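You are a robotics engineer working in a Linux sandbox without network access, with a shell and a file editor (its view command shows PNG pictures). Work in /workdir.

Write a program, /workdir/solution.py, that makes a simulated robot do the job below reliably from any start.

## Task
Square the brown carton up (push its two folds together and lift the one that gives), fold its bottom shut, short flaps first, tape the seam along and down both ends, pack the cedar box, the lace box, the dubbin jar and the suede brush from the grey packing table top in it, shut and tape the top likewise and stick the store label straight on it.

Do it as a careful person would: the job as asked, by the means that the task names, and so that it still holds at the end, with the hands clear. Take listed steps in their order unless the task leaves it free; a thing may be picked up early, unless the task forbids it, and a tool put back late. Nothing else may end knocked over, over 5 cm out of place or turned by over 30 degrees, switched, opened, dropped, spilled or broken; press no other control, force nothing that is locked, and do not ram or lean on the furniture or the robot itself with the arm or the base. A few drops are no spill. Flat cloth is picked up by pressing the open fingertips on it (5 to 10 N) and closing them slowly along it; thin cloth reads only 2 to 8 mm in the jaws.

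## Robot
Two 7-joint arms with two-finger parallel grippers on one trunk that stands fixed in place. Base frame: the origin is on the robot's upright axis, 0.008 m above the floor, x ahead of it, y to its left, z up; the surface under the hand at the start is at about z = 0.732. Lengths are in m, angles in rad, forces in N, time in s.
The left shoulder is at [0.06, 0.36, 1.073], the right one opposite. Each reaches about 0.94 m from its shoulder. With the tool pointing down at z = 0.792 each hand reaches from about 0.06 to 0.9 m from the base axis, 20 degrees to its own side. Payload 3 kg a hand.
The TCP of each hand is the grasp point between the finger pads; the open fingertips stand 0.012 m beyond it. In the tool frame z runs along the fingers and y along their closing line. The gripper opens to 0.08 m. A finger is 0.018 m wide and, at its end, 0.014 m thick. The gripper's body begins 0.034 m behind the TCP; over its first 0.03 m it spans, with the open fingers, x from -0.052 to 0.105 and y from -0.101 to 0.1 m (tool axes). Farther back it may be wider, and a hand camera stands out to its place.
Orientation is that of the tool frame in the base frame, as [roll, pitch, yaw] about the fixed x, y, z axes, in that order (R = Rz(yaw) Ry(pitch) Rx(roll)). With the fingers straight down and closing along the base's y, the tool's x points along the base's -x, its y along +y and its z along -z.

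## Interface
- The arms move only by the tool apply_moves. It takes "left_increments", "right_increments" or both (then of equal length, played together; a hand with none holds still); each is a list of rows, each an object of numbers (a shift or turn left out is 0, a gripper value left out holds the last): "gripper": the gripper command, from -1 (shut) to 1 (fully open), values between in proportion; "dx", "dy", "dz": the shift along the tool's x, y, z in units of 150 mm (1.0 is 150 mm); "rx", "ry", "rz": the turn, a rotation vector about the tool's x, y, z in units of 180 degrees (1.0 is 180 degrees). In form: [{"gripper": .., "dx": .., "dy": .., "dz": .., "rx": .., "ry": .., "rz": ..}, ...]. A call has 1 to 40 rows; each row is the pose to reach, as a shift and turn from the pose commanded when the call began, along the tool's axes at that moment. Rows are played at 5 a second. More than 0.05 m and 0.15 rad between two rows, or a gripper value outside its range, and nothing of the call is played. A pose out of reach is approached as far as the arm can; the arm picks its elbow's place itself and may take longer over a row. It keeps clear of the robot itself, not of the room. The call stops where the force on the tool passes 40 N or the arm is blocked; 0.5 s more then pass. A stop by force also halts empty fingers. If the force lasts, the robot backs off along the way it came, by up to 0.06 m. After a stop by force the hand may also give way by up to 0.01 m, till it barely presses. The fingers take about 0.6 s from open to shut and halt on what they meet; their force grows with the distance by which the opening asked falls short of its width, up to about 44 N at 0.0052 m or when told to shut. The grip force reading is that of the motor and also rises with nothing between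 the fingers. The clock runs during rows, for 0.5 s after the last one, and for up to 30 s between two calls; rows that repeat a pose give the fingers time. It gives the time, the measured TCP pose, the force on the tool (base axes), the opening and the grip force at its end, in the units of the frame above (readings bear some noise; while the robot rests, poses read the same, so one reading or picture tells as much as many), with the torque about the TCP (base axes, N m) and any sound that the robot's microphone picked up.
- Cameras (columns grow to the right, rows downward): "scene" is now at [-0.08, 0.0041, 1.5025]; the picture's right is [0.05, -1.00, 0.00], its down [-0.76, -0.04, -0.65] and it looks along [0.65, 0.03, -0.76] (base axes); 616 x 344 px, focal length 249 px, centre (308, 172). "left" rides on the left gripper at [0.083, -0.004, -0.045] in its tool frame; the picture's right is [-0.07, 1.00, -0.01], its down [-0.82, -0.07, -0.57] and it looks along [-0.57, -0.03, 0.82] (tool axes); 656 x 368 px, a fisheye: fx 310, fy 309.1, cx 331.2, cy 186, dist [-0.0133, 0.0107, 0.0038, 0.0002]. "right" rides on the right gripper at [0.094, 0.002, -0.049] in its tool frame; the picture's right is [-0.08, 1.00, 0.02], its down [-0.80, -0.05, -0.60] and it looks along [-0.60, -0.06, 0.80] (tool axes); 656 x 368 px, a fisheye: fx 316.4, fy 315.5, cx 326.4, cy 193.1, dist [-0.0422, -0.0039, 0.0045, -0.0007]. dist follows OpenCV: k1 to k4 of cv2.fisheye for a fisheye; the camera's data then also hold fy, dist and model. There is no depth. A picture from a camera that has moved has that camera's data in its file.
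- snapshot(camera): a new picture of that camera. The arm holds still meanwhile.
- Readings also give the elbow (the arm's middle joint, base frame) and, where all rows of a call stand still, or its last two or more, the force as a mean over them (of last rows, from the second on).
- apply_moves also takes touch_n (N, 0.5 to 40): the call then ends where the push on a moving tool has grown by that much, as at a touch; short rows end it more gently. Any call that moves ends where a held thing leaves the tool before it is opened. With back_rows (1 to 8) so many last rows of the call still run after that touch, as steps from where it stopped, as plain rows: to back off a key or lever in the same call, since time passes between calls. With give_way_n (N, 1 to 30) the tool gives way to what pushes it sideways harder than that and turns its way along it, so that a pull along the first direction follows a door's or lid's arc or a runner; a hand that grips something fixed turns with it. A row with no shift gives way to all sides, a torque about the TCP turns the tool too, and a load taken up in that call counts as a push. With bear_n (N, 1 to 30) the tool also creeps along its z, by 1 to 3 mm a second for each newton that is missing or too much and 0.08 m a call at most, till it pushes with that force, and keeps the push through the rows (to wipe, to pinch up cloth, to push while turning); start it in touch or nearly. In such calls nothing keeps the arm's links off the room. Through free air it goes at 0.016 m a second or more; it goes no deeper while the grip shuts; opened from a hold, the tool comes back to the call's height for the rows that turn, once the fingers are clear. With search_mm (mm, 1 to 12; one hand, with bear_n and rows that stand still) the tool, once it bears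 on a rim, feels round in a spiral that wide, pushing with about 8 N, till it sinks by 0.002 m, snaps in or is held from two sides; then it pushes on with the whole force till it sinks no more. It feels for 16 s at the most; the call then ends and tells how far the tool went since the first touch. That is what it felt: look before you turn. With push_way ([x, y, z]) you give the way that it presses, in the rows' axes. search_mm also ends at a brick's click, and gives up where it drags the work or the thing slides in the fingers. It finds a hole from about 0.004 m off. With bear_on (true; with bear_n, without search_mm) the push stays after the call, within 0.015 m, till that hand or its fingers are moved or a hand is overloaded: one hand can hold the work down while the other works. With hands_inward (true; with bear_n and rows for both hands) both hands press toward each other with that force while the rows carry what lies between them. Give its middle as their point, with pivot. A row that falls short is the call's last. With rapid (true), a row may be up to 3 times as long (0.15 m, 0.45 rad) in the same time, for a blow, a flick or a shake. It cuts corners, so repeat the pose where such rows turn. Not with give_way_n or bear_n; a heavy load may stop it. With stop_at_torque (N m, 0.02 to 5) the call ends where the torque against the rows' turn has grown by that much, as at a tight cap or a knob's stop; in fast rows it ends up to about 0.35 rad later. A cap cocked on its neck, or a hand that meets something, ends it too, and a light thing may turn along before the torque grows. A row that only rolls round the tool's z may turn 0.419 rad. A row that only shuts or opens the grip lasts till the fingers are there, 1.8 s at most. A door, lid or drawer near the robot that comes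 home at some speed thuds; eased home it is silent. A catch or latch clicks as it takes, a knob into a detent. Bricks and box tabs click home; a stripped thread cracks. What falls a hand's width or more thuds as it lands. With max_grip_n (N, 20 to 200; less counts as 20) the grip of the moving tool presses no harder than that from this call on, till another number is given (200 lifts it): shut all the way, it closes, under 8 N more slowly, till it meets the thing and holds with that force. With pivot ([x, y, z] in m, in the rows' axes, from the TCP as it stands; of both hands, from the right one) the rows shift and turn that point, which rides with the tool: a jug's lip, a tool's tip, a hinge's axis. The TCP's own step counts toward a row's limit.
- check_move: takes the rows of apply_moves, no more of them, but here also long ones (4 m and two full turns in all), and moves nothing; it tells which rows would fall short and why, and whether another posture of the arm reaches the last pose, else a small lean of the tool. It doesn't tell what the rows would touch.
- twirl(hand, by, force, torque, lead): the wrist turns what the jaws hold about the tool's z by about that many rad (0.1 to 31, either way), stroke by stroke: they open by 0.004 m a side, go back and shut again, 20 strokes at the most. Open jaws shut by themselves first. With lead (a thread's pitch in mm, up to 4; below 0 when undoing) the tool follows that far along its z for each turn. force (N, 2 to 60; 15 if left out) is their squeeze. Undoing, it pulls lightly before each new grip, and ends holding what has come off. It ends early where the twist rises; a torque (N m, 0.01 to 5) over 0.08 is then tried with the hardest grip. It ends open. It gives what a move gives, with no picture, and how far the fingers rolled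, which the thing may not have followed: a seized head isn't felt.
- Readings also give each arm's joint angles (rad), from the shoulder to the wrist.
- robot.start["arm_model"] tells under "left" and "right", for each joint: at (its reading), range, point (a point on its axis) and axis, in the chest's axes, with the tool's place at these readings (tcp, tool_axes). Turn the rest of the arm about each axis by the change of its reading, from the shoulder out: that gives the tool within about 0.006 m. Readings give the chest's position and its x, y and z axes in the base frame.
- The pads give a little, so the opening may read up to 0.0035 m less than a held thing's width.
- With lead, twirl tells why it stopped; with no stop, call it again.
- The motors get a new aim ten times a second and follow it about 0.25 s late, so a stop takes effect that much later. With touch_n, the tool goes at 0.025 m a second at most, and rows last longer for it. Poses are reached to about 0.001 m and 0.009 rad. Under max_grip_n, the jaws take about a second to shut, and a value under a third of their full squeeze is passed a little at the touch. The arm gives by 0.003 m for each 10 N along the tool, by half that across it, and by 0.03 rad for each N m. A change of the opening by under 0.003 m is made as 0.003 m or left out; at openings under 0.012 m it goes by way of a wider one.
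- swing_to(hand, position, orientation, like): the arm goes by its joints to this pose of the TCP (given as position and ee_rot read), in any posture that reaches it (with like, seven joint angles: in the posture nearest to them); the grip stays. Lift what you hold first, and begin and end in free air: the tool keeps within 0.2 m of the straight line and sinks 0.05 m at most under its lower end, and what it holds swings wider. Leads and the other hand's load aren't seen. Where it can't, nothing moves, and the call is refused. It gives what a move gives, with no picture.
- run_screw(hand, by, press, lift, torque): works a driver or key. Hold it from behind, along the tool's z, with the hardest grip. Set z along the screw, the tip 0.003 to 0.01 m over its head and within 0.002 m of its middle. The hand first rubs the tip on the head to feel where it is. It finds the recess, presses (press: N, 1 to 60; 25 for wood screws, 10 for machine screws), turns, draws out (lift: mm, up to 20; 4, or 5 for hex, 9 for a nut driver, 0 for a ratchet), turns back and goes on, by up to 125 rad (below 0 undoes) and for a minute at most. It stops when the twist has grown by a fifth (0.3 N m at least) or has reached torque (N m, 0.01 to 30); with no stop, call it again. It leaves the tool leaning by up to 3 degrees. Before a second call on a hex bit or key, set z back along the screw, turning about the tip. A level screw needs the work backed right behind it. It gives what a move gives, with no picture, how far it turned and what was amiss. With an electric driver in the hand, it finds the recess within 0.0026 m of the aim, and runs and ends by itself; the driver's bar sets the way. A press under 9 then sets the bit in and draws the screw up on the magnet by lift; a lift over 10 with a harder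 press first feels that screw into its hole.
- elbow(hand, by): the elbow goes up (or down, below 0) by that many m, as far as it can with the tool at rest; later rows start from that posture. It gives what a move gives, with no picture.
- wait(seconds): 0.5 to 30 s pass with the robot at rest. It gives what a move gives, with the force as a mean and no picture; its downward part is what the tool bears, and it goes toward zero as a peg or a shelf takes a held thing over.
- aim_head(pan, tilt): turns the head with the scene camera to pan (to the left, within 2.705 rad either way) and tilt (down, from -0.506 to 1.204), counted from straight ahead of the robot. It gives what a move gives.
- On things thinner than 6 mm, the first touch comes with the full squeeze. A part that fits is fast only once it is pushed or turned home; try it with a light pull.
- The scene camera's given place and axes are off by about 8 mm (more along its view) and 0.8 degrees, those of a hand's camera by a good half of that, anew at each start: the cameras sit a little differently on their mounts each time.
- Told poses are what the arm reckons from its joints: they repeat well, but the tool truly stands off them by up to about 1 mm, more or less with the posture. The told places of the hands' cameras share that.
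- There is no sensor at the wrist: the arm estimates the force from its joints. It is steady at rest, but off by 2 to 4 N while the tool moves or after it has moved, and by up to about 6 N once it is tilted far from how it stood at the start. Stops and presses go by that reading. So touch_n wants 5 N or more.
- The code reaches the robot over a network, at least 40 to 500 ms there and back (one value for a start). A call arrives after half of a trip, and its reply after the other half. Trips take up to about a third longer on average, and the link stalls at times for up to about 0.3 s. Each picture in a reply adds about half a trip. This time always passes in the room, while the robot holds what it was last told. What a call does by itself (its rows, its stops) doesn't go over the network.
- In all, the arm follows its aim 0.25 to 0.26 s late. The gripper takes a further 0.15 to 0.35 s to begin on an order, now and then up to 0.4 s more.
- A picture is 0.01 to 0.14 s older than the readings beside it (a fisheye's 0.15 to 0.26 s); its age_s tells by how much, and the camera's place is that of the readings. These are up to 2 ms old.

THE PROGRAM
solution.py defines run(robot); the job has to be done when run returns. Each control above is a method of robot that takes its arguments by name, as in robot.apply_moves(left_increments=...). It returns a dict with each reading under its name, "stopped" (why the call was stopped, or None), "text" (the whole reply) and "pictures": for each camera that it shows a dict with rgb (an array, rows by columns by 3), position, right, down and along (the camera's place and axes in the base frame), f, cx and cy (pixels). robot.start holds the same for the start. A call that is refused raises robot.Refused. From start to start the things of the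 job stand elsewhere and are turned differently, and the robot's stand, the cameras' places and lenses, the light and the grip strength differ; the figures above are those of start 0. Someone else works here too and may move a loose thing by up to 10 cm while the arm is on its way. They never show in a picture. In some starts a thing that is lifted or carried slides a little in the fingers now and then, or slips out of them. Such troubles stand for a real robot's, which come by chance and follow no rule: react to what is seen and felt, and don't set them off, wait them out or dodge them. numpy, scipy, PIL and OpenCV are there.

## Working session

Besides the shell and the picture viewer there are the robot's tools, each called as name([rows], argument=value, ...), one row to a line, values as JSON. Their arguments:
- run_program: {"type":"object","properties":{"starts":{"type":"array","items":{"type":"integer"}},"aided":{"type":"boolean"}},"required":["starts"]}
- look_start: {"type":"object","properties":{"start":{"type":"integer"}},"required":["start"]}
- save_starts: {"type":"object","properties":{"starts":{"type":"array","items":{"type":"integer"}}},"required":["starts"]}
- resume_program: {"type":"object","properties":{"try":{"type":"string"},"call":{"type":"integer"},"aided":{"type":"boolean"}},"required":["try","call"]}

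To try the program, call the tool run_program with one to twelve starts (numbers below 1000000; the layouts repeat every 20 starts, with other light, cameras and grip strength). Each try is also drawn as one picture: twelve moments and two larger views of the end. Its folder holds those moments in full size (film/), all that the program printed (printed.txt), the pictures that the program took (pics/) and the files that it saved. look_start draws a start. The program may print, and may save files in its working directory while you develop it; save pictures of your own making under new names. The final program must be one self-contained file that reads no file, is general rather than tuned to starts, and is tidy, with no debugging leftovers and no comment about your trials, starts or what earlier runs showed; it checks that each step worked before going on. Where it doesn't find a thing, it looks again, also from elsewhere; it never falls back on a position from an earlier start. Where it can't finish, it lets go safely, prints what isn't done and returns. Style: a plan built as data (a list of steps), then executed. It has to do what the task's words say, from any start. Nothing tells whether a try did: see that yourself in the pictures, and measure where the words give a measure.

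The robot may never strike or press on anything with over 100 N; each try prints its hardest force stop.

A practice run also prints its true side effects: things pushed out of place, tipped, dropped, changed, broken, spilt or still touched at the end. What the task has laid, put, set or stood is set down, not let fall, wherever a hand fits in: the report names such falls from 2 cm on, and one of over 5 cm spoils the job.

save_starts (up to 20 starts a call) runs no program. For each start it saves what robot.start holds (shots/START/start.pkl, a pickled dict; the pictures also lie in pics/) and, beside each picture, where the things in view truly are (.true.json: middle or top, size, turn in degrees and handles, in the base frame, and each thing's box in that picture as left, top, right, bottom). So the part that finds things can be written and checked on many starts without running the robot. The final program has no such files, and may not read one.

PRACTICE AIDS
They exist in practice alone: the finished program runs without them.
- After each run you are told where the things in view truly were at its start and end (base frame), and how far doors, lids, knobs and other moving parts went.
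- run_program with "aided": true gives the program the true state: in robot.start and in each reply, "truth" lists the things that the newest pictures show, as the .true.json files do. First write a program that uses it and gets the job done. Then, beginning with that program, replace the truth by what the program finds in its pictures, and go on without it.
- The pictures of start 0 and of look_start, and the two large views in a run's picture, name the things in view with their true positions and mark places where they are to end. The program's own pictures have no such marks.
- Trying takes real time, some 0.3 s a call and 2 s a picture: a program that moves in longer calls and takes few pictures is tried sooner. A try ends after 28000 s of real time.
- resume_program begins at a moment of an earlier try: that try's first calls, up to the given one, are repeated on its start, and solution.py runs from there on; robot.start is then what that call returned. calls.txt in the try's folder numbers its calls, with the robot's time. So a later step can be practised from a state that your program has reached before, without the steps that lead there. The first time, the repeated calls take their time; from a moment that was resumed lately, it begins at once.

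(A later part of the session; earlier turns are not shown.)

run_program(starts=[152,154,158,159,160,162,165,166,167,168,172,174], aided=true)

```text
start 152: the program ran to its end; ended at 886 s after 456 calls; force stops 0; side effects: none; picture: runs/120_start152/film.png
truly, at the start (base frame, m): brown carton middle [0.719, 0.135, 0.744], turned -95.0 degrees; cedar box middle [0.681, 0.476, 0.76], turned 164.0 degrees; brown carton inside top [0.675, 0.139, 0.82], turned -95.0 degrees; lace box middle [0.671, 0.33, 0.755], turned -168.0 degrees; dubbin jar middle [0.519, 0.325, 0.764], turned 5.0 degrees; suede brush middle [0.545, 0.449, 0.758], turned -54.0 degrees; store label middle [0.863, -0.385, 0.817], turned -73.0 degrees; brown carton back bottom flap middle [0.619, -0.007, 0.753], turned to 0.0 degrees (shut 90.0, open 0.0); brown carton back wall middle [0.707, -0.014, 0.753], turned to 178.0 degrees (shut 90.0, open 0.0); brown carton front bottom flap middle [0.631, 0.142, 0.744], turned to 0.0 degrees (shut 90.0, open 0.0); brown carton back top flap middle [0.796, -0.021, 0.753], turned to 0.0 degrees (shut 90.0, open 0.0); red tape gun middle [0.781, -0.235, 0.771], turned 31.0 degrees; brown carton left bottom flap middle [0.638, 0.177, 0.75], turned to 0.0 degrees (shut 90.0, open 0.0); brown carton left wall middle [0.722, 0.17, 0.75], turned to 2.0 degrees (shut 90.0, open 0.0); brown carton front top flap middle [0.808, 0.128, 0.744], turned to 0.0 degrees (shut 90.0, open 0.0); brown carton left top flap middle [0.807, 0.163, 0.75], turned to 0.0 degrees (shut 90.0, open 0.0)
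truly, at the end (base frame, m): brown carton middle [0.618, -0.01, 0.794], turned -176.0 degrees; store label middle [0.61, 0.026, 0.847], turned -83.0 degrees
truly, parts that move: brown carton back bottom flap turns from 90 (shut) to 0 (open) degrees: 0 at the start, -2.2 to 90.3 on the way, 90.1 at the end; brown carton back wall turns from 90 (shut) to 0 (open) degrees: 178 at the start, 53.1 to 178 on the way, 92.5 at the end; brown carton front bottom flap turns from 90 (shut) to 0 (open) degrees: 0 at the start, -2.4 to 90.3 on the way, 90 at the end; brown carton back top flap turns from 90 (shut) to 0 (open) degrees: 0 at the start, -48.8 to 90.3 on the way, 90.2 at the end; brown carton left bottom flap turns from 90 (shut) to 0 (open) degrees: 0 at the start, 0 to 96.4 on the way, 89.8 at the end; brown carton left wall turns from 90 (shut) to 0 (open) degrees: 2 at the start, 2 to 126.9 on the way, 87.5 at the end; brown carton front top flap turns from 90 (shut) to 0 (open) degrees: 0 at the start, -48.9 to 90.3 on the way, 90.3 at the end; brown carton left top flap turns from 90 (shut) to 0 (open) degrees: 0 at the start, 0 to 97.7 on the way, 90 at the end
Trying to fold the short top flaps: a short flap springs back too far
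The carton is packed, taped and labelled.

start 154: the program ran to its end; ended at 1020 s after 519 calls; force stops 0; side effects: none; picture: runs/120_start154/film.png
truly, at the start (base frame, m): brown carton middle [0.674, 0.003, 0.739], turned -76.0 degrees; cedar box middle [0.731, 0.35, 0.755], turned 171.0 degrees; brown carton inside top [0.631, -0.008, 0.815], turned -76.0 degrees; lace box middle [0.766, 0.243, 0.75], turned 123.0 degrees; dubbin jar middle [0.424, 0.098, 0.759], turned -125.0 degrees; suede brush middle [0.583, 0.23, 0.753], turned -171.0 degrees; store label middle [0.383, -0.528, 0.812], turned -118.0 degrees; red tape gun middle [0.549, -0.37, 0.766], turned -45.0 degrees; brown carton back bottom flap middle [0.624, -0.164, 0.748], turned to 0.0 degrees (shut 90.0, open 0.0); brown carton back wall middle [0.71, -0.142, 0.748], turned to 178.0 degrees (shut 90.0, open 0.0); brown carton front bottom flap middle [0.588, -0.018, 0.739], turned to 0.0 degrees (shut 90.0, open 0.0); brown carton left bottom flap middle [0.583, 0.017, 0.745], turned to 0.0 degrees (shut 90.0, open 0.0); label feeder middle [0.417, -0.546, 0.774], turned -118.0 degrees; brown carton left wall middle [0.666, 0.037, 0.745], turned to 2.0 degrees (shut 90.0, open 0.0); brown carton back top flap middle [0.797, -0.121, 0.748], turned to 0.0 degrees (shut 90.0, open 0.0); brown carton left top flap middle [0.748, 0.058, 0.745], turned to 0.0 degrees (shut 90.0, open 0.0)
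truly, at the end (base frame, m): brown carton middle [0.558, 0.002, 0.789], turned -179.0 degrees; store label middle [0.551, 0.039, 0.842], turned -86.0 degrees; label feeder middle [0.416, -0.546, 0.774], turned -118.0 degrees; red tape gun middle [0.549, -0.37, 0.766], turned -44.0 degrees
truly, parts that move: brown carton back bottom flap turns from 90 (shut) to 0 (open) degrees: 0 at the start, -1.9 to 90.3 on the way, 90.1 at the end; brown carton back wall turns from 90 (shut) to 0 (open) degrees: 178 at the start, 52.6 to 178 on the way, 92.5 at the end; brown carton front bottom flap turns from 90 (shut) to 0 (open) degrees: 0 at the start, -2.4 to 90.3 on the way, 90.1 at the end; brown carton left bottom flap turns from 90 (shut) to 0 (open) degrees: 0 at the start, 0 to 97.9 on the way, 89.7 at the end; brown carton left wall turns from 90 (shut) to 0 (open) degrees: 2 at the start, 2 to 127.4 on the way, 87.5 at the end; brown carton back top flap turns from 90 (shut) to 0 (open) degrees: 0 at the start, -49.2 to 90.3 on the way, 90.2 at the end; brown carton left top flap turns from 90 (shut) to 0 (open) degrees: 0 at the start, 0 to 98.1 on the way, 90 at the end; brown carton right bottom flap turns from 90 (shut) to 0 (open) degrees: -0 at the start, -0 to 97.7 on the way, 89.8 at the end
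Trying to pack the lace box: the left hand is empty
The carton is packed, taped and labelled.

start 158: the program ran to its end; ended at 932 s after 484 calls; force stops 1, the hardest at 40 N; side effects: none; picture: runs/120_start158/film.png
truly, at the start (base frame, m): brown carton middle [0.603, 0.359, 0.734], turned -67.0 degrees; cedar box middle [0.501, 0.753, 0.75], turned 26.0 degrees; brown carton inside top [0.562, 0.342, 0.81], turned -67.0 degrees; lace box middle [0.61, 0.561, 0.745], turned -102.0 degrees; dubbin jar middle [0.422, 0.525, 0.754], turned -81.0 degrees; suede brush middle [0.36, 0.639, 0.748], turned 148.0 degrees; store label middle [0.725, -0.202, 0.807], turned -43.0 degrees; red tape gun middle [0.625, 0.023, 0.761], turned -8.0 degrees; brown carton back bottom flap middle [0.579, 0.187, 0.743], turned to 0.0 degrees (shut 90.0, open 0.0); brown carton back wall middle [0.661, 0.221, 0.743], turned to 178.0 degrees (shut 90.0, open 0.0); brown carton left bottom flap middle [0.511, 0.359, 0.74], turned to 0.0 degrees (shut 90.0, open 0.0); brown carton front bottom flap middle [0.521, 0.325, 0.734], turned to 0.0 degrees (shut 90.0, open 0.0); brown carton left wall middle [0.589, 0.392, 0.74], turned to 2.0 degrees (shut 90.0, open 0.0); brown carton left top flap middle [0.668, 0.424, 0.74], turned to 0.0 degrees (shut 90.0, open 0.0); brown carton back top flap middle [0.743, 0.255, 0.743], turned to 0.0 degrees (shut 90.0, open 0.0); brown carton front top flap middle [0.685, 0.394, 0.734], turned to 0.0 degrees (shut 90.0, open 0.0)
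truly, at the end (base frame, m): brown carton middle [0.501, 0.133, 0.784], turned -171.0 degrees; store label middle [0.437, 0.162, 0.837], turned -81.0 degrees; brown carton back top flap middle [0.478, 0.246, 0.835], turned to 90.2 degrees (shut 90.0, open 0.0); brown carton right top flap middle [0.414, 0.199, 0.831], turned to 90.0 degrees (shut 90.0, open 0.0); brown carton back wall middle [0.472, 0.284, 0.784], turned to 92.5 degrees (shut 90.0, open 0.0); brown carton front top flap middle [0.496, 0.171, 0.835], turned to 90.3 degrees (shut 90.0, open 0.0)
truly, parts that move: brown carton back bottom flap turns from 90 (shut) to 0 (open) degrees: 0 at the start, -2 to 90.3 on the way, 90.1 at the end; brown carton back wall turns from 90 (shut) to 0 (open) degrees: 178 at the start, 52.8 to 178 on the way, 92.5 at the end; brown carton left bottom flap turns from 90 (shut) to 0 (open) degrees: 0 at the start, 0 to 98.6 on the way, 89.7 at the end; brown carton front bottom flap turns from 90 (shut) to 0 (open) degrees: 0 at the start, -2.4 to 90.3 on the way, 90 at the end; brown carton left wall turns from 90 (shut) to 0 (open) degrees: 2 at the start, 2 to 127.2 on the way, 87.5 at the end; brown carton left top flap turns from 90 (shut) to 0 (open) degrees: 0 at the start, 0 to 97 on the way, 90 at the end; brown carton back top flap turns from 90 (shut) to 0 (open) degrees: 0 at the start, -49.7 to 90.3 on the way, 90.2 at the end; brown carton front top flap turns from 90 (shut) to 0 (open) degrees: 0 at the start, -48.9 to 90.3 on the way, 90.3 at the end
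Trying to press the label down: stopped in row 32 (left hand): the force on the tool passed its limit at 40 N (the readings are from after the stop); the commanded pose is now the measured one
The carton is packed, taped and labelled.

start 159: the program ran to its end; ended at 1067 s after 550 calls; force stops 0; side effects: none; picture: runs/120_start159/film.png
truly, at the start (base frame, m): brown carton middle [0.515, -0.057, 0.733], turned -128.0 degrees; cedar box middle [0.574, 0.293, 0.749], turned -7.0 degrees; brown carton inside top [0.48, -0.029, 0.81], turned -128.0 degrees; lace box middle [0.488, 0.208, 0.744], turned 69.0 degrees; dubbin jar middle [0.722, 0.308, 0.753], turned -48.0 degrees; suede brush middle [0.718, 0.129, 0.747], turned 91.0 degrees; store label middle [0.46, -0.544, 0.806], turned -97.0 degrees; brown carton front top flap middle [0.585, -0.112, 0.733], turned to 0.0 degrees (shut 90.0, open 0.0); brown carton left top flap middle [0.603, -0.082, 0.739], turned to 0.0 degrees (shut 90.0, open 0.0); brown carton back top flap middle [0.492, -0.229, 0.742], turned to 0.0 degrees (shut 90.0, open 0.0); leaflet middle [0.89, -0.165, 0.864], turned -91.0 degrees; red tape gun middle [0.474, -0.357, 0.76], turned -14.0 degrees; brown carton left wall middle [0.537, -0.029, 0.739], turned to 2.0 degrees (shut 90.0, open 0.0); brown carton back wall middle [0.422, -0.174, 0.742], turned to 178.0 degrees (shut 90.0, open 0.0); brown carton left bottom flap middle [0.47, 0.023, 0.739], turned to 0.0 degrees (shut 90.0, open 0.0); brown carton front bottom flap middle [0.445, -0.002, 0.733], turned to 0.0 degrees (shut 90.0, open 0.0)
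truly, at the end (base frame, m): brown carton middle [0.527, 0.006, 0.783], turned -178.0 degrees; store label middle [0.517, 0.044, 0.836], turned -87.0 degrees; label feeder middle [0.497, -0.548, 0.769], turned -97.0 degrees; red tape gun middle [0.476, -0.358, 0.76], turned -13.0 degrees
truly, parts that move: brown carton front top flap turns from 90 (shut) to 0 (open) degrees: 0 at the start, -49.3 to 90.3 on the way, 90.3 at the end; brown carton left top flap turns from 90 (shut) to 0 (open) degrees: 0 at the start, 0 to 98.6 on the way, 90 at the end; brown carton back top flap turns from 90 (shut) to 0 (open) degrees: 0 at the start, -49.5 to 90.3 on the way, 90.3 at the end; brown carton left wall turns from 90 (shut) to 0 (open) degrees: 2 at the start, 2 to 126.8 on the way, 87.5 at the end; brown carton back wall turns from 90 (shut) to 0 (open) degrees: 178 at the start, 53.2 to 178 on the way, 92.5 at the end; brown carton left bottom flap turns from 90 (shut) to 0 (open) degrees: 0 at the start, 0 to 96.3 on the way, 89.7 at the end; brown carton front bottom flap turns from 90 (shut) to 0 (open) degrees: 0 at the start, -2.5 to 90.3 on the way, 90 at the end; brown carton right wall turns from 90 (shut) to 0 (open) degrees: 2 at the start, 2 to 126.8 on the way, 87.5 at the end
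Trying to tape the bottom: the right hand is empty
The carton is packed, taped and labelled.

start 160: the program ran to its end; ended at 1035 s after 493 calls; force stops 0; side effects: none; picture: runs/120_start160/film.png
truly, at the start (base frame, m): brown carton middle [0.487, 0.106, 0.734], turned -2.0 degrees; cedar box middle [0.541, 0.416, 0.75], turned -110.0 degrees; brown carton inside top [0.485, 0.061, 0.81], turned -2.0 degrees; lace box middle [0.725, 0.322, 0.745], turned -136.0 degrees; dubbin jar middle [0.53, 0.291, 0.754], turned -115.0 degrees; suede brush middle [0.418, 0.425, 0.748], turned 98.0 degrees; store label middle [0.503, -0.375, 0.807], turned -97.0 degrees; red tape gun middle [0.563, -0.223, 0.761], turned -9.0 degrees; brown carton back bottom flap middle [0.633, 0.01, 0.743], turned to 0.0 degrees (shut 90.0, open 0.0); brown carton back wall middle [0.636, 0.099, 0.743], turned to 178.0 degrees (shut 90.0, open 0.0); brown carton front bottom flap middle [0.483, 0.017, 0.734], turned to 0.0 degrees (shut 90.0, open 0.0); brown carton left top flap middle [0.455, 0.192, 0.74], turned to 0.0 degrees (shut 90.0, open 0.0); leaflet middle [0.913, 0.034, 0.864], turned -94.0 degrees; store box lid middle [0.846, -0.39, 0.858], turned -98.0 degrees; brown carton front top flap middle [0.49, 0.194, 0.734], turned to 0.0 degrees (shut 90.0, open 0.0); label feeder middle [0.54, -0.38, 0.769], turned -97.0 degrees
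truly, at the end (base frame, m): brown carton middle [0.556, 0.003, 0.784], turned -175.0 degrees; store label middle [0.546, 0.042, 0.837], turned -84.0 degrees; label feeder middle [0.54, -0.38, 0.769], turned -97.0 degrees
truly, parts that move: brown carton back bottom flap turns from 90 (shut) to 0 (open) degrees: 0 at the start, -1.9 to 90.3 on the way, 90.1 at the end; brown carton back wall turns from 90 (shut) to 0 (open) degrees: 178 at the start, 52 to 178 on the way, 92.5 at the end; brown carton front bottom flap turns from 90 (shut) to 0 (open) degrees: 0 at the start, -2.3 to 90.3 on the way, 90 at the end; brown carton left top flap turns from 90 (shut) to 0 (open) degrees: 0 at the start, 0 to 97 on the way, 90 at the end; brown carton front top flap turns from 90 (shut) to 0 (open) degrees: 0 at the start, -49.2 to 90.3 on the way, 90.3 at the end; brown carton left bottom flap turns from 90 (shut) to 0 (open) degrees: 0 at the start, 0 to 97.4 on the way, 89.7 at the end; brown carton right bottom flap turns from 90 (shut) to 0 (open) degrees: -0 at the start, -0.1 to 97.6 on the way, 89.8 at the end; brown carton back top flap turns from 90 (shut) to 0 (open) degrees: 0 at the start, -48.9 to 90.3 on the way, 90.3 at the end
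The carton is packed, taped and labelled.

start 162: the program ran to its end; ended at 974 s after 546 calls; force stops 0; side effects: none; picture: runs/120_start162/film.png
truly, at the start (base frame, m): brown carton middle [0.48, 0.045, 0.747], turned -123.0 degrees; cedar box middle [0.675, 0.282, 0.764], turned -102.0 degrees; brown carton inside top [0.442, 0.069, 0.824], turned -123.0 degrees; lace box middle [0.53, 0.223, 0.759], turned 180.0 degrees; dubbin jar middle [0.372, 0.351, 0.768], turned 45.0 degrees; suede brush middle [0.531, 0.36, 0.762], turned 37.0 degrees; store label middle [0.42, -0.533, 0.821], turned -97.0 degrees; leaflet middle [0.757, -0.115, 0.878], turned -107.0 degrees; brown carton back top flap middle [0.472, -0.129, 0.757], turned to 0.0 degrees (shut 90.0, open 0.0); brown carton front top flap middle [0.554, -0.004, 0.747], turned to 0.0 degrees (shut 90.0, open 0.0); brown carton left top flap middle [0.57, 0.028, 0.754], turned to 0.0 degrees (shut 90.0, open 0.0); brown carton back wall middle [0.398, -0.081, 0.757], turned to 178.0 degrees (shut 90.0, open 0.0); brown carton left bottom flap middle [0.428, 0.121, 0.754], turned to 0.0 degrees (shut 90.0, open 0.0); brown carton left wall middle [0.499, 0.074, 0.754], turned to 2.0 degrees (shut 90.0, open 0.0); red tape gun middle [0.412, -0.326, 0.775], turned -23.0 degrees; brown carton front bottom flap middle [0.405, 0.093, 0.747], turned to 0.0 degrees (shut 90.0, open 0.0)
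truly, at the end (base frame, m): brown carton middle [0.493, 0.005, 0.798], turned 180.0 degrees; store label middle [0.484, 0.042, 0.851], turned -90.0 degrees; label feeder middle [0.457, -0.537, 0.783], turned -97.0 degrees; red tape gun middle [0.417, -0.324, 0.775], turned -22.0 degrees
truly, parts that move: brown carton back top flap turns from 90 (shut) to 0 (open) degrees: 0 at the start, -52.1 to 90.3 on the way, 90.3 at the end; brown carton front top flap turns from 90 (shut) to 0 (open) degrees: 0 at the start, -48.8 to 90.3 on the way, 90.3 at the end; brown carton left top flap turns from 90 (shut) to 0 (open) degrees: 0 at the start, 0 to 97.9 on the way, 90 at the end; brown carton back wall turns from 90 (shut) to 0 (open) degrees: 178 at the start, 52.9 to 178 on the way, 92.5 at the end; brown carton left bottom flap turns from 90 (shut) to 0 (open) degrees: 0 at the start, 0 to 99.8 on the way, 89.7 at the end; brown carton left wall turns from 90 (shut) to 0 (open) degrees: 2 at the start, 2 to 127.1 on the way, 87.5 at the end; brown carton front bottom flap turns from 90 (shut) to 0 (open) degrees: 0 at the start, -2.3 to 90.3 on the way, 90 at the end; brown carton right top flap turns from 90 (shut) to 0 (open) degrees: -0 at the start, -1.5 to 97 on the way, 90 at the end
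Trying to pack the dubbin jar: the left hand is empty
The carton is packed, taped and labelled.

start 165: the program ran to its end; ended at 986 s after 511 calls; force stops 1, the hardest at 40 N; side effects: none; picture: runs/120_start165/film.png
truly, at the start (base frame, m): brown carton middle [0.548, -0.058, 0.749], turned -100.0 degrees; cedar box middle [0.643, 0.218, 0.766], turned -43.0 degrees; brown carton inside top [0.504, -0.051, 0.826], turned -100.0 degrees; lace box middle [0.763, 0.099, 0.761], turned 171.0 degrees; dubbin jar middle [0.72, -0.095, 0.77], turned 149.0 degrees; suede brush middle [0.448, 0.3, 0.764], turned 90.0 degrees; store label middle [0.446, -0.568, 0.823], turned -100.0 degrees; brown carton back wall middle [0.522, -0.206, 0.758], turned to 178.0 degrees (shut 90.0, open 0.0); brown carton back top flap middle [0.61, -0.221, 0.758], turned to 0.0 degrees (shut 90.0, open 0.0); brown carton back bottom flap middle [0.435, -0.191, 0.758], turned to 0.0 degrees (shut 90.0, open 0.0); red tape gun middle [0.501, -0.417, 0.777], turned 13.0 degrees; brown carton front top flap middle [0.635, -0.073, 0.749], turned to 0.0 degrees (shut 90.0, open 0.0); brown carton left wall middle [0.553, -0.023, 0.756], turned to 2.0 degrees (shut 90.0, open 0.0); brown carton left top flap middle [0.637, -0.038, 0.756], turned to 0.0 degrees (shut 90.0, open 0.0); brown carton front bottom flap middle [0.46, -0.043, 0.749], turned to 0.0 degrees (shut 90.0, open 0.0); brown carton left bottom flap middle [0.47, -0.009, 0.756], turned to 0.0 degrees (shut 90.0, open 0.0)
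truly, at the end (base frame, m): brown carton middle [0.551, 0.006, 0.8], turned -176.0 degrees; store label middle [0.544, 0.043, 0.853], turned -85.0 degrees; label feeder middle [0.483, -0.575, 0.785], turned -100.0 degrees; red tape gun middle [0.497, -0.412, 0.777], turned 14.0 degrees
truly, parts that move: brown carton back wall turns from 90 (shut) to 0 (open) degrees: 178 at the start, 52.6 to 178 on the way, 92.5 at the end; brown carton back top flap turns from 90 (shut) to 0 (open) degrees: 0 at the start, -49.5 to 90.3 on the way, 90.3 at the end; brown carton back bottom flap turns from 90 (shut) to 0 (open) degrees: 0 at the start, -1.8 to 90.3 on the way, 89.8 at the end; brown carton front top flap turns from 90 (shut) to 0 (open) degrees: 0 at the start, -50.1 to 90.3 on the way, 90.3 at the end; brown carton left wall turns from 90 (shut) to 0 (open) degrees: 2 at the start, 2 to 127.4 on the way, 87.5 at the end; brown carton left top flap turns from 90 (shut) to 0 (open) degrees: 0 at the start, -1.8 to 98 on the way, 90 at the end; brown carton front bottom flap turns from 90 (shut) to 0 (open) degrees: 0 at the start, -2.4 to 90.3 on the way, 90 at the end; brown carton left bottom flap turns from 90 (shut) to 0 (open) degrees: 0 at the start, 0 to 96.6 on the way, 89.7 at the end
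The carton is packed, taped and labelled.

start 166: the program ran to its end; ended at 850 s after 472 calls; force stops 0; side effects: none; picture: runs/120_start166/film.png
truly, at the start (base frame, m): brown carton middle [0.548, 0.188, 0.738], turned -57.0 degrees; cedar box middle [0.695, 0.505, 0.754], turned 167.0 degrees; brown carton inside top [0.511, 0.163, 0.815], turned -57.0 degrees; lace box middle [0.595, 0.402, 0.749], turned -108.0 degrees; dubbin jar middle [0.546, 0.496, 0.758], turned -147.0 degrees; suede brush middle [0.726, 0.333, 0.752], turned -126.0 degrees; store label middle [0.635, -0.396, 0.811], turned -46.0 degrees; brown carton back bottom flap middle [0.556, 0.013, 0.747], turned to 0.1 degrees (shut 90.0, open 0.0); brown carton back wall middle [0.63, 0.062, 0.747], turned to 178.0 degrees (shut 90.0, open 0.0); brown carton left bottom flap middle [0.458, 0.17, 0.745], turned to 0.0 degrees (shut 90.0, open 0.0); brown carton left wall middle [0.529, 0.217, 0.745], turned to 2.0 degrees (shut 90.0, open 0.0); brown carton front bottom flap middle [0.474, 0.139, 0.738], turned to 0.0 degrees (shut 90.0, open 0.0); red tape gun middle [0.696, -0.149, 0.765], turned -33.0 degrees; brown carton back top flap middle [0.704, 0.111, 0.747], turned to 0.0 degrees (shut 90.0, open 0.0); brown carton left top flap middle [0.6, 0.263, 0.745], turned to 0.0 degrees (shut 90.0, open 0.0); brown carton front top flap middle [0.622, 0.236, 0.738], turned to 0.0 degrees (shut 90.0, open 0.0)
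truly, at the end (base frame, m): brown carton middle [0.547, 0.052, 0.788], turned -177.0 degrees; store label middle [0.512, 0.09, 0.841], turned -87.0 degrees
truly, parts that move: brown carton back bottom flap turns from 90 (shut) to 0 (open) degrees: 0.1 at the start, -2 to 90.3 on the way, 90.1 at the end; brown carton back wall turns from 90 (shut) to 0 (open) degrees: 178 at the start, 52.4 to 178 on the way, 92.5 at the end; brown carton left bottom flap turns from 90 (shut) to 0 (open) degrees: 0 at the start, 0 to 98.9 on the way, 89.7 at the end; brown carton left wall turns from 90 (shut) to 0 (open) degrees: 2 at the start, 2 to 127.6 on the way, 87.5 at the end; brown carton front bottom flap turns from 90 (shut) to 0 (open) degrees: 0 at the start, -2.3 to 90.3 on the way, 90 at the end; brown carton back top flap turns from 90 (shut) to 0 (open) degrees: 0 at the start, -49.3 to 90.3 on the way, 90.3 at the end; brown carton left top flap turns from 90 (shut) to 0 (open) degrees: 0 at the start, 0 to 98.3 on the way, 90 at the end; brown carton front top flap turns from 90 (shut) to 0 (open) degrees: 0 at the start, -49.3 to 90.3 on the way, 90.3 at the end
The carton is packed, taped and labelled.

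start 167: the program ran to its end; ended at 1320 s after 597 calls; force stops 0; side effects: none; picture: runs/120_start167/film.png
truly, at the start (base frame, m): brown carton middle [0.619, 0.074, 0.738], turned -108.0 degrees; cedar box middle [0.618, 0.253, 0.754], turned -11.0 degrees; brown carton inside top [0.577, 0.088, 0.815], turned -108.0 degrees; lace box middle [0.812, 0.264, 0.749], turned 60.0 degrees; dubbin jar middle [0.523, 0.325, 0.758], turned -73.0 degrees; suede brush middle [0.61, 0.429, 0.752], turned 66.0 degrees; store label middle [0.693, -0.465, 0.811], turned -92.0 degrees; brown carton back wall middle [0.572, -0.069, 0.747], turned to 178.0 degrees (shut 90.0, open 0.0); brown carton back top flap middle [0.657, -0.096, 0.747], turned to 0.0 degrees (shut 90.0, open 0.0); brown carton left bottom flap middle [0.549, 0.134, 0.744], turned to 0.0 degrees (shut 90.0, open 0.0); brown carton back bottom flap middle [0.488, -0.041, 0.747], turned to 0.0 degrees (shut 90.0, open 0.0); red tape gun middle [0.63, -0.315, 0.765], turned 35.0 degrees; brown carton front bottom flap middle [0.535, 0.101, 0.738], turned to 0.0 degrees (shut 90.0, open 0.0); brown carton left wall middle [0.63, 0.107, 0.744], turned to 2.0 degrees (shut 90.0, open 0.0); brown carton front top flap middle [0.703, 0.046, 0.738], turned to 0.0 degrees (shut 90.0, open 0.0); brown carton left top flap middle [0.711, 0.081, 0.744], turned to 0.0 degrees (shut 90.0, open 0.0)
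truly, at the end (base frame, m): brown carton middle [0.584, -0.04, 0.789], turned -179.0 degrees; store label middle [0.577, -0.002, 0.841], turned -88.0 degrees
truly, parts that move: brown carton back wall turns from 90 (shut) to 0 (open) degrees: 178 at the start, 53.3 to 178 on the way, 92.5 at the end; brown carton back top flap turns from 90 (shut) to 0 (open) degrees: 0 at the start, -49.4 to 90.3 on the way, 90.3 at the end; brown carton left bottom flap turns from 90 (shut) to 0 (open) degrees: 0 at the start, 0 to 98 on the way, 89.8 at the end; brown carton back bottom flap turns from 90 (shut) to 0 (open) degrees: 0 at the start, -2 to 90.3 on the way, 90.1 at the end; brown carton front bottom flap turns from 90 (shut) to 0 (open) degrees: 0 at the start, -2.4 to 90.3 on the way, 90 at the end; brown carton left wall turns from 90 (shut) to 0 (open) degrees: 2 at the start, 2 to 126.7 on the way, 87.5 at the end; brown carton front top flap turns from 90 (shut) to 0 (open) degrees: 0 at the start, -48.8 to 90.3 on the way, 90.3 at the end; brown carton left top flap turns from 90 (shut) to 0 (open) degrees: 0 at the start, 0 to 97 on the way, 90 at the end
Trying to tape the bottom: the right hand is empty
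The carton is packed, taped and labelled.

start 168: the program ran to its end; ended at 888 s after 472 calls; force stops 0; side effects: none; picture: runs/120_start168/film.png
truly, at the start (base frame, m): brown carton middle [0.602, 0.133, 0.74], turned -74.0 degrees; cedar box middle [0.63, 0.483, 0.756], turned -44.0 degrees; brown carton inside top [0.559, 0.12, 0.817], turned -74.0 degrees; lace box middle [0.551, 0.3, 0.751], turned -3.0 degrees; dubbin jar middle [0.431, 0.359, 0.76], turned -13.0 degrees; suede brush middle [0.504, 0.526, 0.754], turned -8.0 degrees; store label middle [0.522, -0.356, 0.813], turned -101.0 degrees; brown carton back bottom flap middle [0.558, -0.036, 0.749], turned to 0.0 degrees (shut 90.0, open 0.0); red tape gun middle [0.572, -0.191, 0.767], turned -13.0 degrees; brown carton back wall middle [0.644, -0.011, 0.749], turned to 178.0 degrees (shut 90.0, open 0.0); brown carton front bottom flap middle [0.517, 0.108, 0.74], turned to 0.0 degrees (shut 90.0, open 0.0); brown carton left bottom flap middle [0.511, 0.143, 0.746], turned to 0.0 degrees (shut 90.0, open 0.0); brown carton back top flap middle [0.729, 0.014, 0.749], turned to 0.0 degrees (shut 90.0, open 0.0); brown carton left wall middle [0.592, 0.166, 0.746], turned to 2.0 degrees (shut 90.0, open 0.0); label feeder middle [0.56, -0.363, 0.776], turned -101.0 degrees; brown carton left top flap middle [0.674, 0.19, 0.746], turned to 0.0 degrees (shut 90.0, open 0.0)
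truly, at the end (base frame, m): brown carton middle [0.572, 0.035, 0.791], turned -174.0 degrees; store label middle [0.56, 0.072, 0.843], turned -83.0 degrees; label feeder middle [0.56, -0.363, 0.776], turned -101.0 degrees
truly, parts that move: brown carton back bottom flap turns from 90 (shut) to 0 (open) degrees: 0 at the start, -2 to 90.3 on the way, 90.1 at the end; brown carton back wall turns from 90 (shut) to 0 (open) degrees: 178 at the start, 52.4 to 178 on the way, 92.5 at the end; brown carton front bottom flap turns from 90 (shut) to 0 (open) degrees: 0 at the start, -2.4 to 90.3 on the way, 90 at the end; brown carton left bottom flap turns from 90 (shut) to 0 (open) degrees: 0 at the start, 0 to 97.8 on the way, 89.8 at the end; brown carton back top flap turns from 90 (shut) to 0 (open) degrees: 0 at the start, -49.9 to 90.3 on the way, 90.3 at the end; brown carton left wall turns from 90 (shut) to 0 (open) degrees: 2 at the start, 2 to 127.6 on the way, 87.5 at the end; brown carton left top flap turns from 90 (shut) to 0 (open) degrees: 0 at the start, 0 to 96.7 on the way, 90 at the end; brown carton right bottom flap turns from 90 (shut) to 0 (open) degrees: -0 at the start, -0 to 97.2 on the way, 89.8 at the end
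The carton is packed, taped and labelled.

start 172: the program ran to its end; ended at 1271 s after 703 calls; force stops 0; side effects: none; picture: runs/120_start172/film.png
truly, at the start (base frame, m): cedar box middle [0.682, 0.476, 0.76], turned 164.0 degrees; brown carton inside top [0.675, 0.138, 0.82], turned -95.0 degrees; lace box middle [0.671, 0.33, 0.755], turned -168.0 degrees; dubbin jar middle [0.519, 0.325, 0.764], turned 5.0 degrees; suede brush middle [0.545, 0.449, 0.758], turned -54.0 degrees; store label middle [0.863, -0.385, 0.817], turned -73.0 degrees; brown carton back wall middle [0.707, -0.015, 0.753], turned to 178.0 degrees (shut 90.0, open 0.0); brown carton back bottom flap middle [0.619, -0.007, 0.753], turned to 0.0 degrees (shut 90.0, open 0.0); brown carton back top flap middle [0.796, -0.022, 0.753], turned to 0.0 degrees (shut 90.0, open 0.0); red tape gun middle [0.781, -0.235, 0.771], turned 31.0 degrees; brown carton front bottom flap middle [0.631, 0.142, 0.744], turned to 0.0 degrees (shut 90.0, open 0.0); brown carton left wall middle [0.722, 0.17, 0.75], turned to 2.0 degrees (shut 90.0, open 0.0); brown carton front top flap middle [0.808, 0.128, 0.744], turned to 0.0 degrees (shut 90.0, open 0.0); brown carton left bottom flap middle [0.638, 0.177, 0.75], turned to 0.0 degrees (shut 90.0, open 0.0); brown carton left top flap middle [0.807, 0.163, 0.75], turned to 0.0 degrees (shut 90.0, open 0.0); label feeder middle [0.899, -0.374, 0.779], turned -73.0 degrees
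truly, at the end (base frame, m): brown carton middle [0.622, -0.015, 0.794], turned -175.0 degrees; store label middle [0.612, 0.021, 0.847], turned -82.0 degrees
truly, parts that move: brown carton back wall turns from 90 (shut) to 0 (open) degrees: 178 at the start, 52.9 to 178 on the way, 92.5 at the end; brown carton back bottom flap turns from 90 (shut) to 0 (open) degrees: 0 at the start, -2.1 to 90.3 on the way, 90.1 at the end; brown carton back top flap turns from 90 (shut) to 0 (open) degrees: 0 at the start, -49.1 to 90.3 on the way, 90.2 at the end; brown carton front bottom flap turns from 90 (shut) to 0 (open) degrees: 0 at the start, -2.4 to 90.3 on the way, 90 at the end; brown carton left wall turns from 90 (shut) to 0 (open) degrees: 2 at the start, 2 to 127.1 on the way, 87.5 at the end; brown carton front top flap turns from 90 (shut) to 0 (open) degrees: 0 at the start, -49.8 to 90.3 on the way, 90.3 at the end; brown carton left bottom flap turns from 90 (shut) to 0 (open) degrees: 0 at the start, 0 to 97.7 on the way, 89.7 at the end; brown carton left top flap turns from 90 (shut) to 0 (open) degrees: 0 at the start, 0 to 97.9 on the way, 89.9 at the end
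Trying to pack the lace box: the left hand is empty
Trying to pack the dubbin jar: the left hand is empty
Trying to pack the dubbin jar: the left hand is empty
Trying to pack the dubbin jar: the dubbin jar does not stay where it is seen
Trying to pack the dubbin jar: the dubbin jar does not stay where it is seen
The carton is packed, taped and labelled.

start 174: the program ran to its end; ended at 989 s after 490 calls; force stops 0; side effects: none; picture: runs/120_start174/film.png
truly, at the start (base frame, m): brown carton middle [0.674, 0.004, 0.739], turned -76.0 degrees; cedar box middle [0.731, 0.35, 0.755], turned 171.0 degrees; brown carton inside top [0.631, -0.007, 0.815], turned -76.0 degrees; lace box middle [0.765, 0.243, 0.75], turned 123.0 degrees; dubbin jar middle [0.424, 0.099, 0.759], turned -125.0 degrees; suede brush middle [0.583, 0.23, 0.753], turned -171.0 degrees; store label middle [0.383, -0.528, 0.812], turned -118.0 degrees; red tape gun middle [0.55, -0.37, 0.766], turned -44.0 degrees; brown carton back bottom flap middle [0.624, -0.163, 0.748], turned to 0.0 degrees (shut 90.0, open 0.0); brown carton back wall middle [0.71, -0.142, 0.748], turned to 178.0 degrees (shut 90.0, open 0.0); brown carton front bottom flap middle [0.588, -0.018, 0.739], turned to 0.0 degrees (shut 90.0, open 0.0); brown carton left bottom flap middle [0.583, 0.017, 0.745], turned to 0.0 degrees (shut 90.0, open 0.0); label feeder middle [0.417, -0.546, 0.774], turned -118.0 degrees; brown carton back top flap middle [0.797, -0.12, 0.748], turned to 0.0 degrees (shut 90.0, open 0.0); brown carton left wall middle [0.666, 0.038, 0.745], turned to 2.0 degrees (shut 90.0, open 0.0); brown carton left top flap middle [0.748, 0.058, 0.745], turned to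 0.0 degrees (shut 90.0, open 0.0)
truly, at the end (base frame, m): brown carton middle [0.556, 0.003, 0.789], turned -179.0 degrees; store label middle [0.545, 0.045, 0.842], turned -89.0 degrees; label feeder middle [0.417, -0.546, 0.774], turned -118.0 degrees; red tape gun middle [0.55, -0.371, 0.766], turned -44.0 degrees
truly, parts that move: brown carton back bottom flap turns from 90 (shut) to 0 (open) degrees: 0 at the start, -1.9 to 90.3 on the way, 90.1 at the end; brown carton back wall turns from 90 (shut) to 0 (open) degrees: 178 at the start, 52.4 to 178 on the way, 92.5 at the end; brown carton front bottom flap turns from 90 (shut) to 0 (open) degrees: 0 at the start, -2.4 to 90.3 on the way, 90 at the end; brown carton left bottom flap turns from 90 (shut) to 0 (open) degrees: 0 at the start, 0 to 96.6 on the way, 89.7 at the end; brown carton back top flap turns from 90 (shut) to 0 (open) degrees: 0 at the start, -49.2 to 90.3 on the way, 90.3 at the end; brown carton left wall turns from 90 (shut) to 0 (open) degrees: 2 at the start, 2 to 127.6 on the way, 87.5 at the end; brown carton left top flap turns from 90 (shut) to 0 (open) degrees: 0 at the start, 0 to 97.9 on the way, 90 at the end; brown carton right bottom flap turns from 90 (shut) to 0 (open) degrees: -0 at the start, -0 to 97.3 on the way, 89.8 at the end
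The carton is packed, taped and labelled.
```

```bash
cd /workdir; grep -h "^PACKED" runs/120_*/log.txt | awk '{k=$2; v[k]=v[k]" "sprintf("%.1f",$4)} END{for(k in v) print k, v[k]}'; echo; awk '/^STEP 14/{f=1} /^STEP 15/{f=0} f' runs/120_start172/log.txt | grep -v "^  #" | cut -c1-110 | head -70; echo; grep -B3 -A1 "passed its limit" runs/120_start165/log.txt runs/120_start158/log.txt -h | cut -c1-210; echo; awk '/^STEP 15/{f=1} /^STEP 16/{f=0} f' runs/120_start152/log.txt | grep -v "^  #" | cut -c1-230
```

```text
suede  2.0 2.3 2.1 1.8 2.2 2.2 2.2 1.8 2.1 2.1 1.8 2.5
lace  2.3 3.1 2.3 1.8 3.2 2.2 2.5 2.7 1.9 2.3 2.0 2.1
dubbin  3.0 2.7 2.6 2.5 2.7 2.5 2.6 2.3 2.0 3.4 6.7 2.4
cedar  2.8 3.6 4.0 2.7 4.2 3.3 4.2 2.9 2.3 3.2 3.2 3.9

STEP 14 pack the dubbin jar @327
FIND dubbin jar [0.519 0.324 4.475] [0.96 0.62] [ 0. -1.]
FIND dubbin jar [ 0.52   0.324 -0.008] [0.95 0.49] [ 1. -1.]
CARTON upright [0.609 0.063] 5.3 92.3 [-51   1 -47  -1] agr 0.92 | true [0.609 0.061 0.794] yaw -175.0 tilt 90
FAIL Slipped('the left hand is empty') [2553, 2322, 2276, 373, 358, 421]
STEP 14 pack the dubbin jar @352
FIND dubbin jar [0.637 0.306 3.476] [0.69 0.54] [1. 1.]
FIND dubbin jar [0.635 0.301 7.551] [0.9  0.85] [-1. -4.]
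FIND dubbin jar [0.637 0.303 1.396] [0.95 0.67] [ 1. -2.]
FIND dubbin jar [0.637 0.303 1.079] [0.95 0.53] [ 1. -2.]
CARTON upright [0.609 0.063] 5.4 92.2 [-51   1 -47  -1] agr 0.91 | true [0.609 0.061 0.794] yaw -175.0 tilt 90
FAIL Slipped('the left hand is empty') [2553, 2322, 2276, 373, 358, 421]
STEP 14 pack the dubbin jar @386
FIND dubbin jar [0.49  0.241 9.706] [0.92 0.55] [-1.  6.]
FIND dubbin jar [ 0.486  0.243 11.36 ] [1.  0.4] [-5.  8.]
FIND dubbin jar [0.486 0.237 6.454] [1.   0.38] [-5.  2.]
FIND dubbin jar none
FIND dubbin jar [ 0.485  0.236 13.958] [1.   0.52] [-6.  1.]
FIND dubbin jar [ 0.486  0.236 12.73 ] [1.   0.47] [-5.  1.]
FIND dubbin jar none
FIND dubbin jar [ 0.486  0.236 32.581] [1.   0.55] [-5.  1.]
FIND dubbin jar [ 0.492  0.238 19.184] [0.99 0.34] [1. 3.]
FIND dubbin jar [ 0.486  0.234 21.757] [1.   0.36] [-5. -1.]
FIND dubbin jar [0.48  0.319 2.891] [0.99 0.55] [-1. -2.]
FIND dubbin jar [0.487 0.322 0.401] [0.99 0.38] [6. 1.]
FIND dubbin jar none
FIND dubbin jar [ 0.484  0.317 -0.205] [0.99 0.54] [ 3. -4.]
FIND dubbin jar [  0.485   0.324 -10.824] [0.99 0.39] [4. 3.]
FIND dubbin jar none
FIND dubbin jar [ 0.48   0.318 -4.544] [1.   0.56] [-1. -3.]
FIND dubbin jar [ 0.483  0.314 -2.831] [0.99 0.46] [ 2. -7.]
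FIND dubbin jar none
FIND dubbin jar [ 0.483  0.316 -2.665] [1.   0.58] [ 2. -5.]
FIND dubbin jar [ 0.484  0.324 -1.216] [0.99 0.4 ] [3. 3.]
FIND dubbin jar [  0.485   0.323 -23.048] [0.98 0.38] [4. 2.]
FIND dubbin jar [  0.484   0.316 -19.665] [0.99 0.51] [ 3. -5.]
FIND dubbin jar none
FIND dubbin jar [  0.485   0.321 -31.045] [0.99 0.5 ] [4. 0.]
FAIL Trouble('the dubbin jar does not stay where it is seen') [2553, 2320, 2314, 1714, 1693, 1619]
STEP 14 pack the dubbin jar @461
FIND dubbin jar [ 0.48   0.322 23.572] [0.98 0.47] [-1.  1.]
FIND dubbin jar [ 0.487  0.331 32.574] [1.   0.47] [ 6. 10.]
FIND dubbin jar [ 0.485  0.321 44.638] [0.99 0.47] [4. 0.]
FIND dubbin jar none
FIND dubbin jar [ 0.487  0.322 41.45 ] [1.   0.46] [6. 1.]
FIND dubbin jar none
FIND dubbin jar [ 0.486  0.321 24.793] [1.   0.54] [ 5. -0.]
FIND dubbin jar [ 0.502  0.326 24.   ] [0.49 0.42] [21.  5.]
FIND dubbin jar [ 0.481  0.325 32.183] [0.99 0.35] [-0.  4.]
FIND dubbin jar [ 0.478  0.317 30.919] [1.   0.54] [-3. -4.]
FIND dubbin jar [ 0.486  0.323 44.687] [0.99 0.39] [5. 2.]
FIND dubbin jar none
FIND dubbin jar [ 0.486  0.321 34.486] [1.  0.5] [ 5. -0.]
FIND dubbin jar [ 0.486  0.321 44.773] [0.99 0.47] [5. 0.]
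FIND dubbin jar none
FIND dubbin jar [ 0.487  0.323 45.437] [1.   0.47] [6. 2.]
FAIL Trouble('the dubbin jar does not stay where it is seen') [2553, 2320, 2314, 1714, 1693, 1619]
STEP 14 pack the dubbin jar @510
FIND dubbin jar [ 0.479  0.32  24.313] [0.97 0.48] [-2. -1.]
FIND dubbin jar [ 0.487  0.331 30.686] [1.   0.48] [ 6. 10.]
FIND dubbin jar [ 0.485  0.321 45.112] [1.   0.38] [4. 0.]
FIND dubbin jar none
FIND dubbin jar [ 0.478  0.318 26.447] [1.   0.56] [-3. -3.]
FIND dubbin jar [ 0.485  0.323 31.9  ] [1.   0.37] [4. 2.]
FIND dubbin jar [ 0.486  0.323 47.687] [0.99 0.34] [5. 2.]
FIND dubbin jar [ 0.484  0.316 42.53 ] [1.   0.53] [ 3. -5.]
FIND dubbin jar none
FIND dubbin jar [ 0.486  0.323 25.628] [1.   0.56] [5. 2.]
FIND dubbin jar [ 0.483  0.325 32.171] [0.99 0.34] [2. 4.]
FIND dubbin jar [ 0.484  0.311 22.372] [0.43 0.43] [  3. -10.]

  #180 t330 L1693 l [0.475 0.064 0.939] F[-3  0 18] w33.3 r* [ 0.46  -0.444  0.887] F[ 1  1 -2] w79.4 
FIND tape gun [ 0.5   -0.416 13.661] [2.86 0.66] [-1.  1.]
  #182 t331 L1694 l [0.475 0.064 0.939] F[-4  0 19] w33.3 r* [ 0.459 -0.443  0.823] F[ 0 -1  0] w49.7 
  #183 t333 L1695 l [0.475 0.064 0.942] F[0 1 6] w34.3 r* [ 0.461 -0.442  0.789] F[ 1  1 -1] w49.7 stopped in row 7 (right hand): the force on the tool passed its limit at 40 N (the readings are from after the 
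  #184 t336 L1699 l [0.475 0.064 0.942] F[-1  2  7] w34.3 r* [ 0.46  -0.441  1.038] F[-1  0  0] w49.7 
--
  #462 t882 L2400 l* [0.472 0.168 0.881] F[-2  0 -4] w0.0 r [0.383 0.038 0.945] F[-3 -1 -2] w14.3 
STEP 19 press the label down @462
  #463 t883 L2406 l* [0.473 0.162 0.89 ] F[-2 -1 -3] w0.0 r [0.383 0.038 0.945] F[-3 -1 -2] w14.3 
  #464 t890 L2407 l* [0.43  0.154 0.851] F[-2  0 -1] w10.0 r [0.383 0.038 0.945] F[-2 -2 -2] w14.3 stopped in row 32 (left hand): the force on the tool passed its limit at 40 N (the readings are from after the 
FAIL Blocked('stopped in row 32 (left hand): the force on the tool passed its limit at 40 N (the readings are from after the stop); the commanded pose is now the measured one') [2553, 2407, 373, 368]
  #468 t893 L0 l [0.43  0.154 0.851] F[-2  0  0] w0.0 r* [0.374 0.003 0.95 ] F[-2 -1 -1] w14.3 

STEP 15 fold the short top flaps @299
CARTON upright [0.607 0.064] 5.1 92.2 [-49   0 -48   0] agr 0.88 0.67 | true [0.608 0.064 0.794] yaw -175.0 tilt 90 bbf=90 btf=-49 bw=92 fbf=90 ftf=-49 lw=88 rbf=90 rw=88
CARTON upright [0.608 0.066] 6.0 91.4 [-49  33 -48  31] agr 0.79 0.79 | true [0.608 0.065 0.794] yaw -174.0 tilt 90 bbf=90 btf=-49 bw=92 fbf=90 ftf=-49 lbf=90 ltf=57 lw=88 rtf=57 rw=88
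FAIL Trouble('a short flap springs back too far') [2553, 1913, 67]
STEP 15 fold the short top flaps @321
CARTON upright [0.608 0.066] 6.1 91.4 [-49  62 -48  60] agr 0.82 0.88 | true [0.608 0.065 0.794] yaw -174.0 tilt 90 bbf=90 btf=-49 bw=92 fbf=90 ftf=-49 ltf=57 lw=88 rbf=90 rtf=57 rw=88
CARTON upright [0.608 0.066] 6.1 91.8 [-49  63 -48  60] agr 0.89 0.89 | true [0.608 0.065 0.794] yaw -174.0 tilt 90 bbf=90 btf=-49 bw=92 fbf=90 ftf=-49 ltf=59 lw=88 rbf=90 rtf=59 rw=88
```

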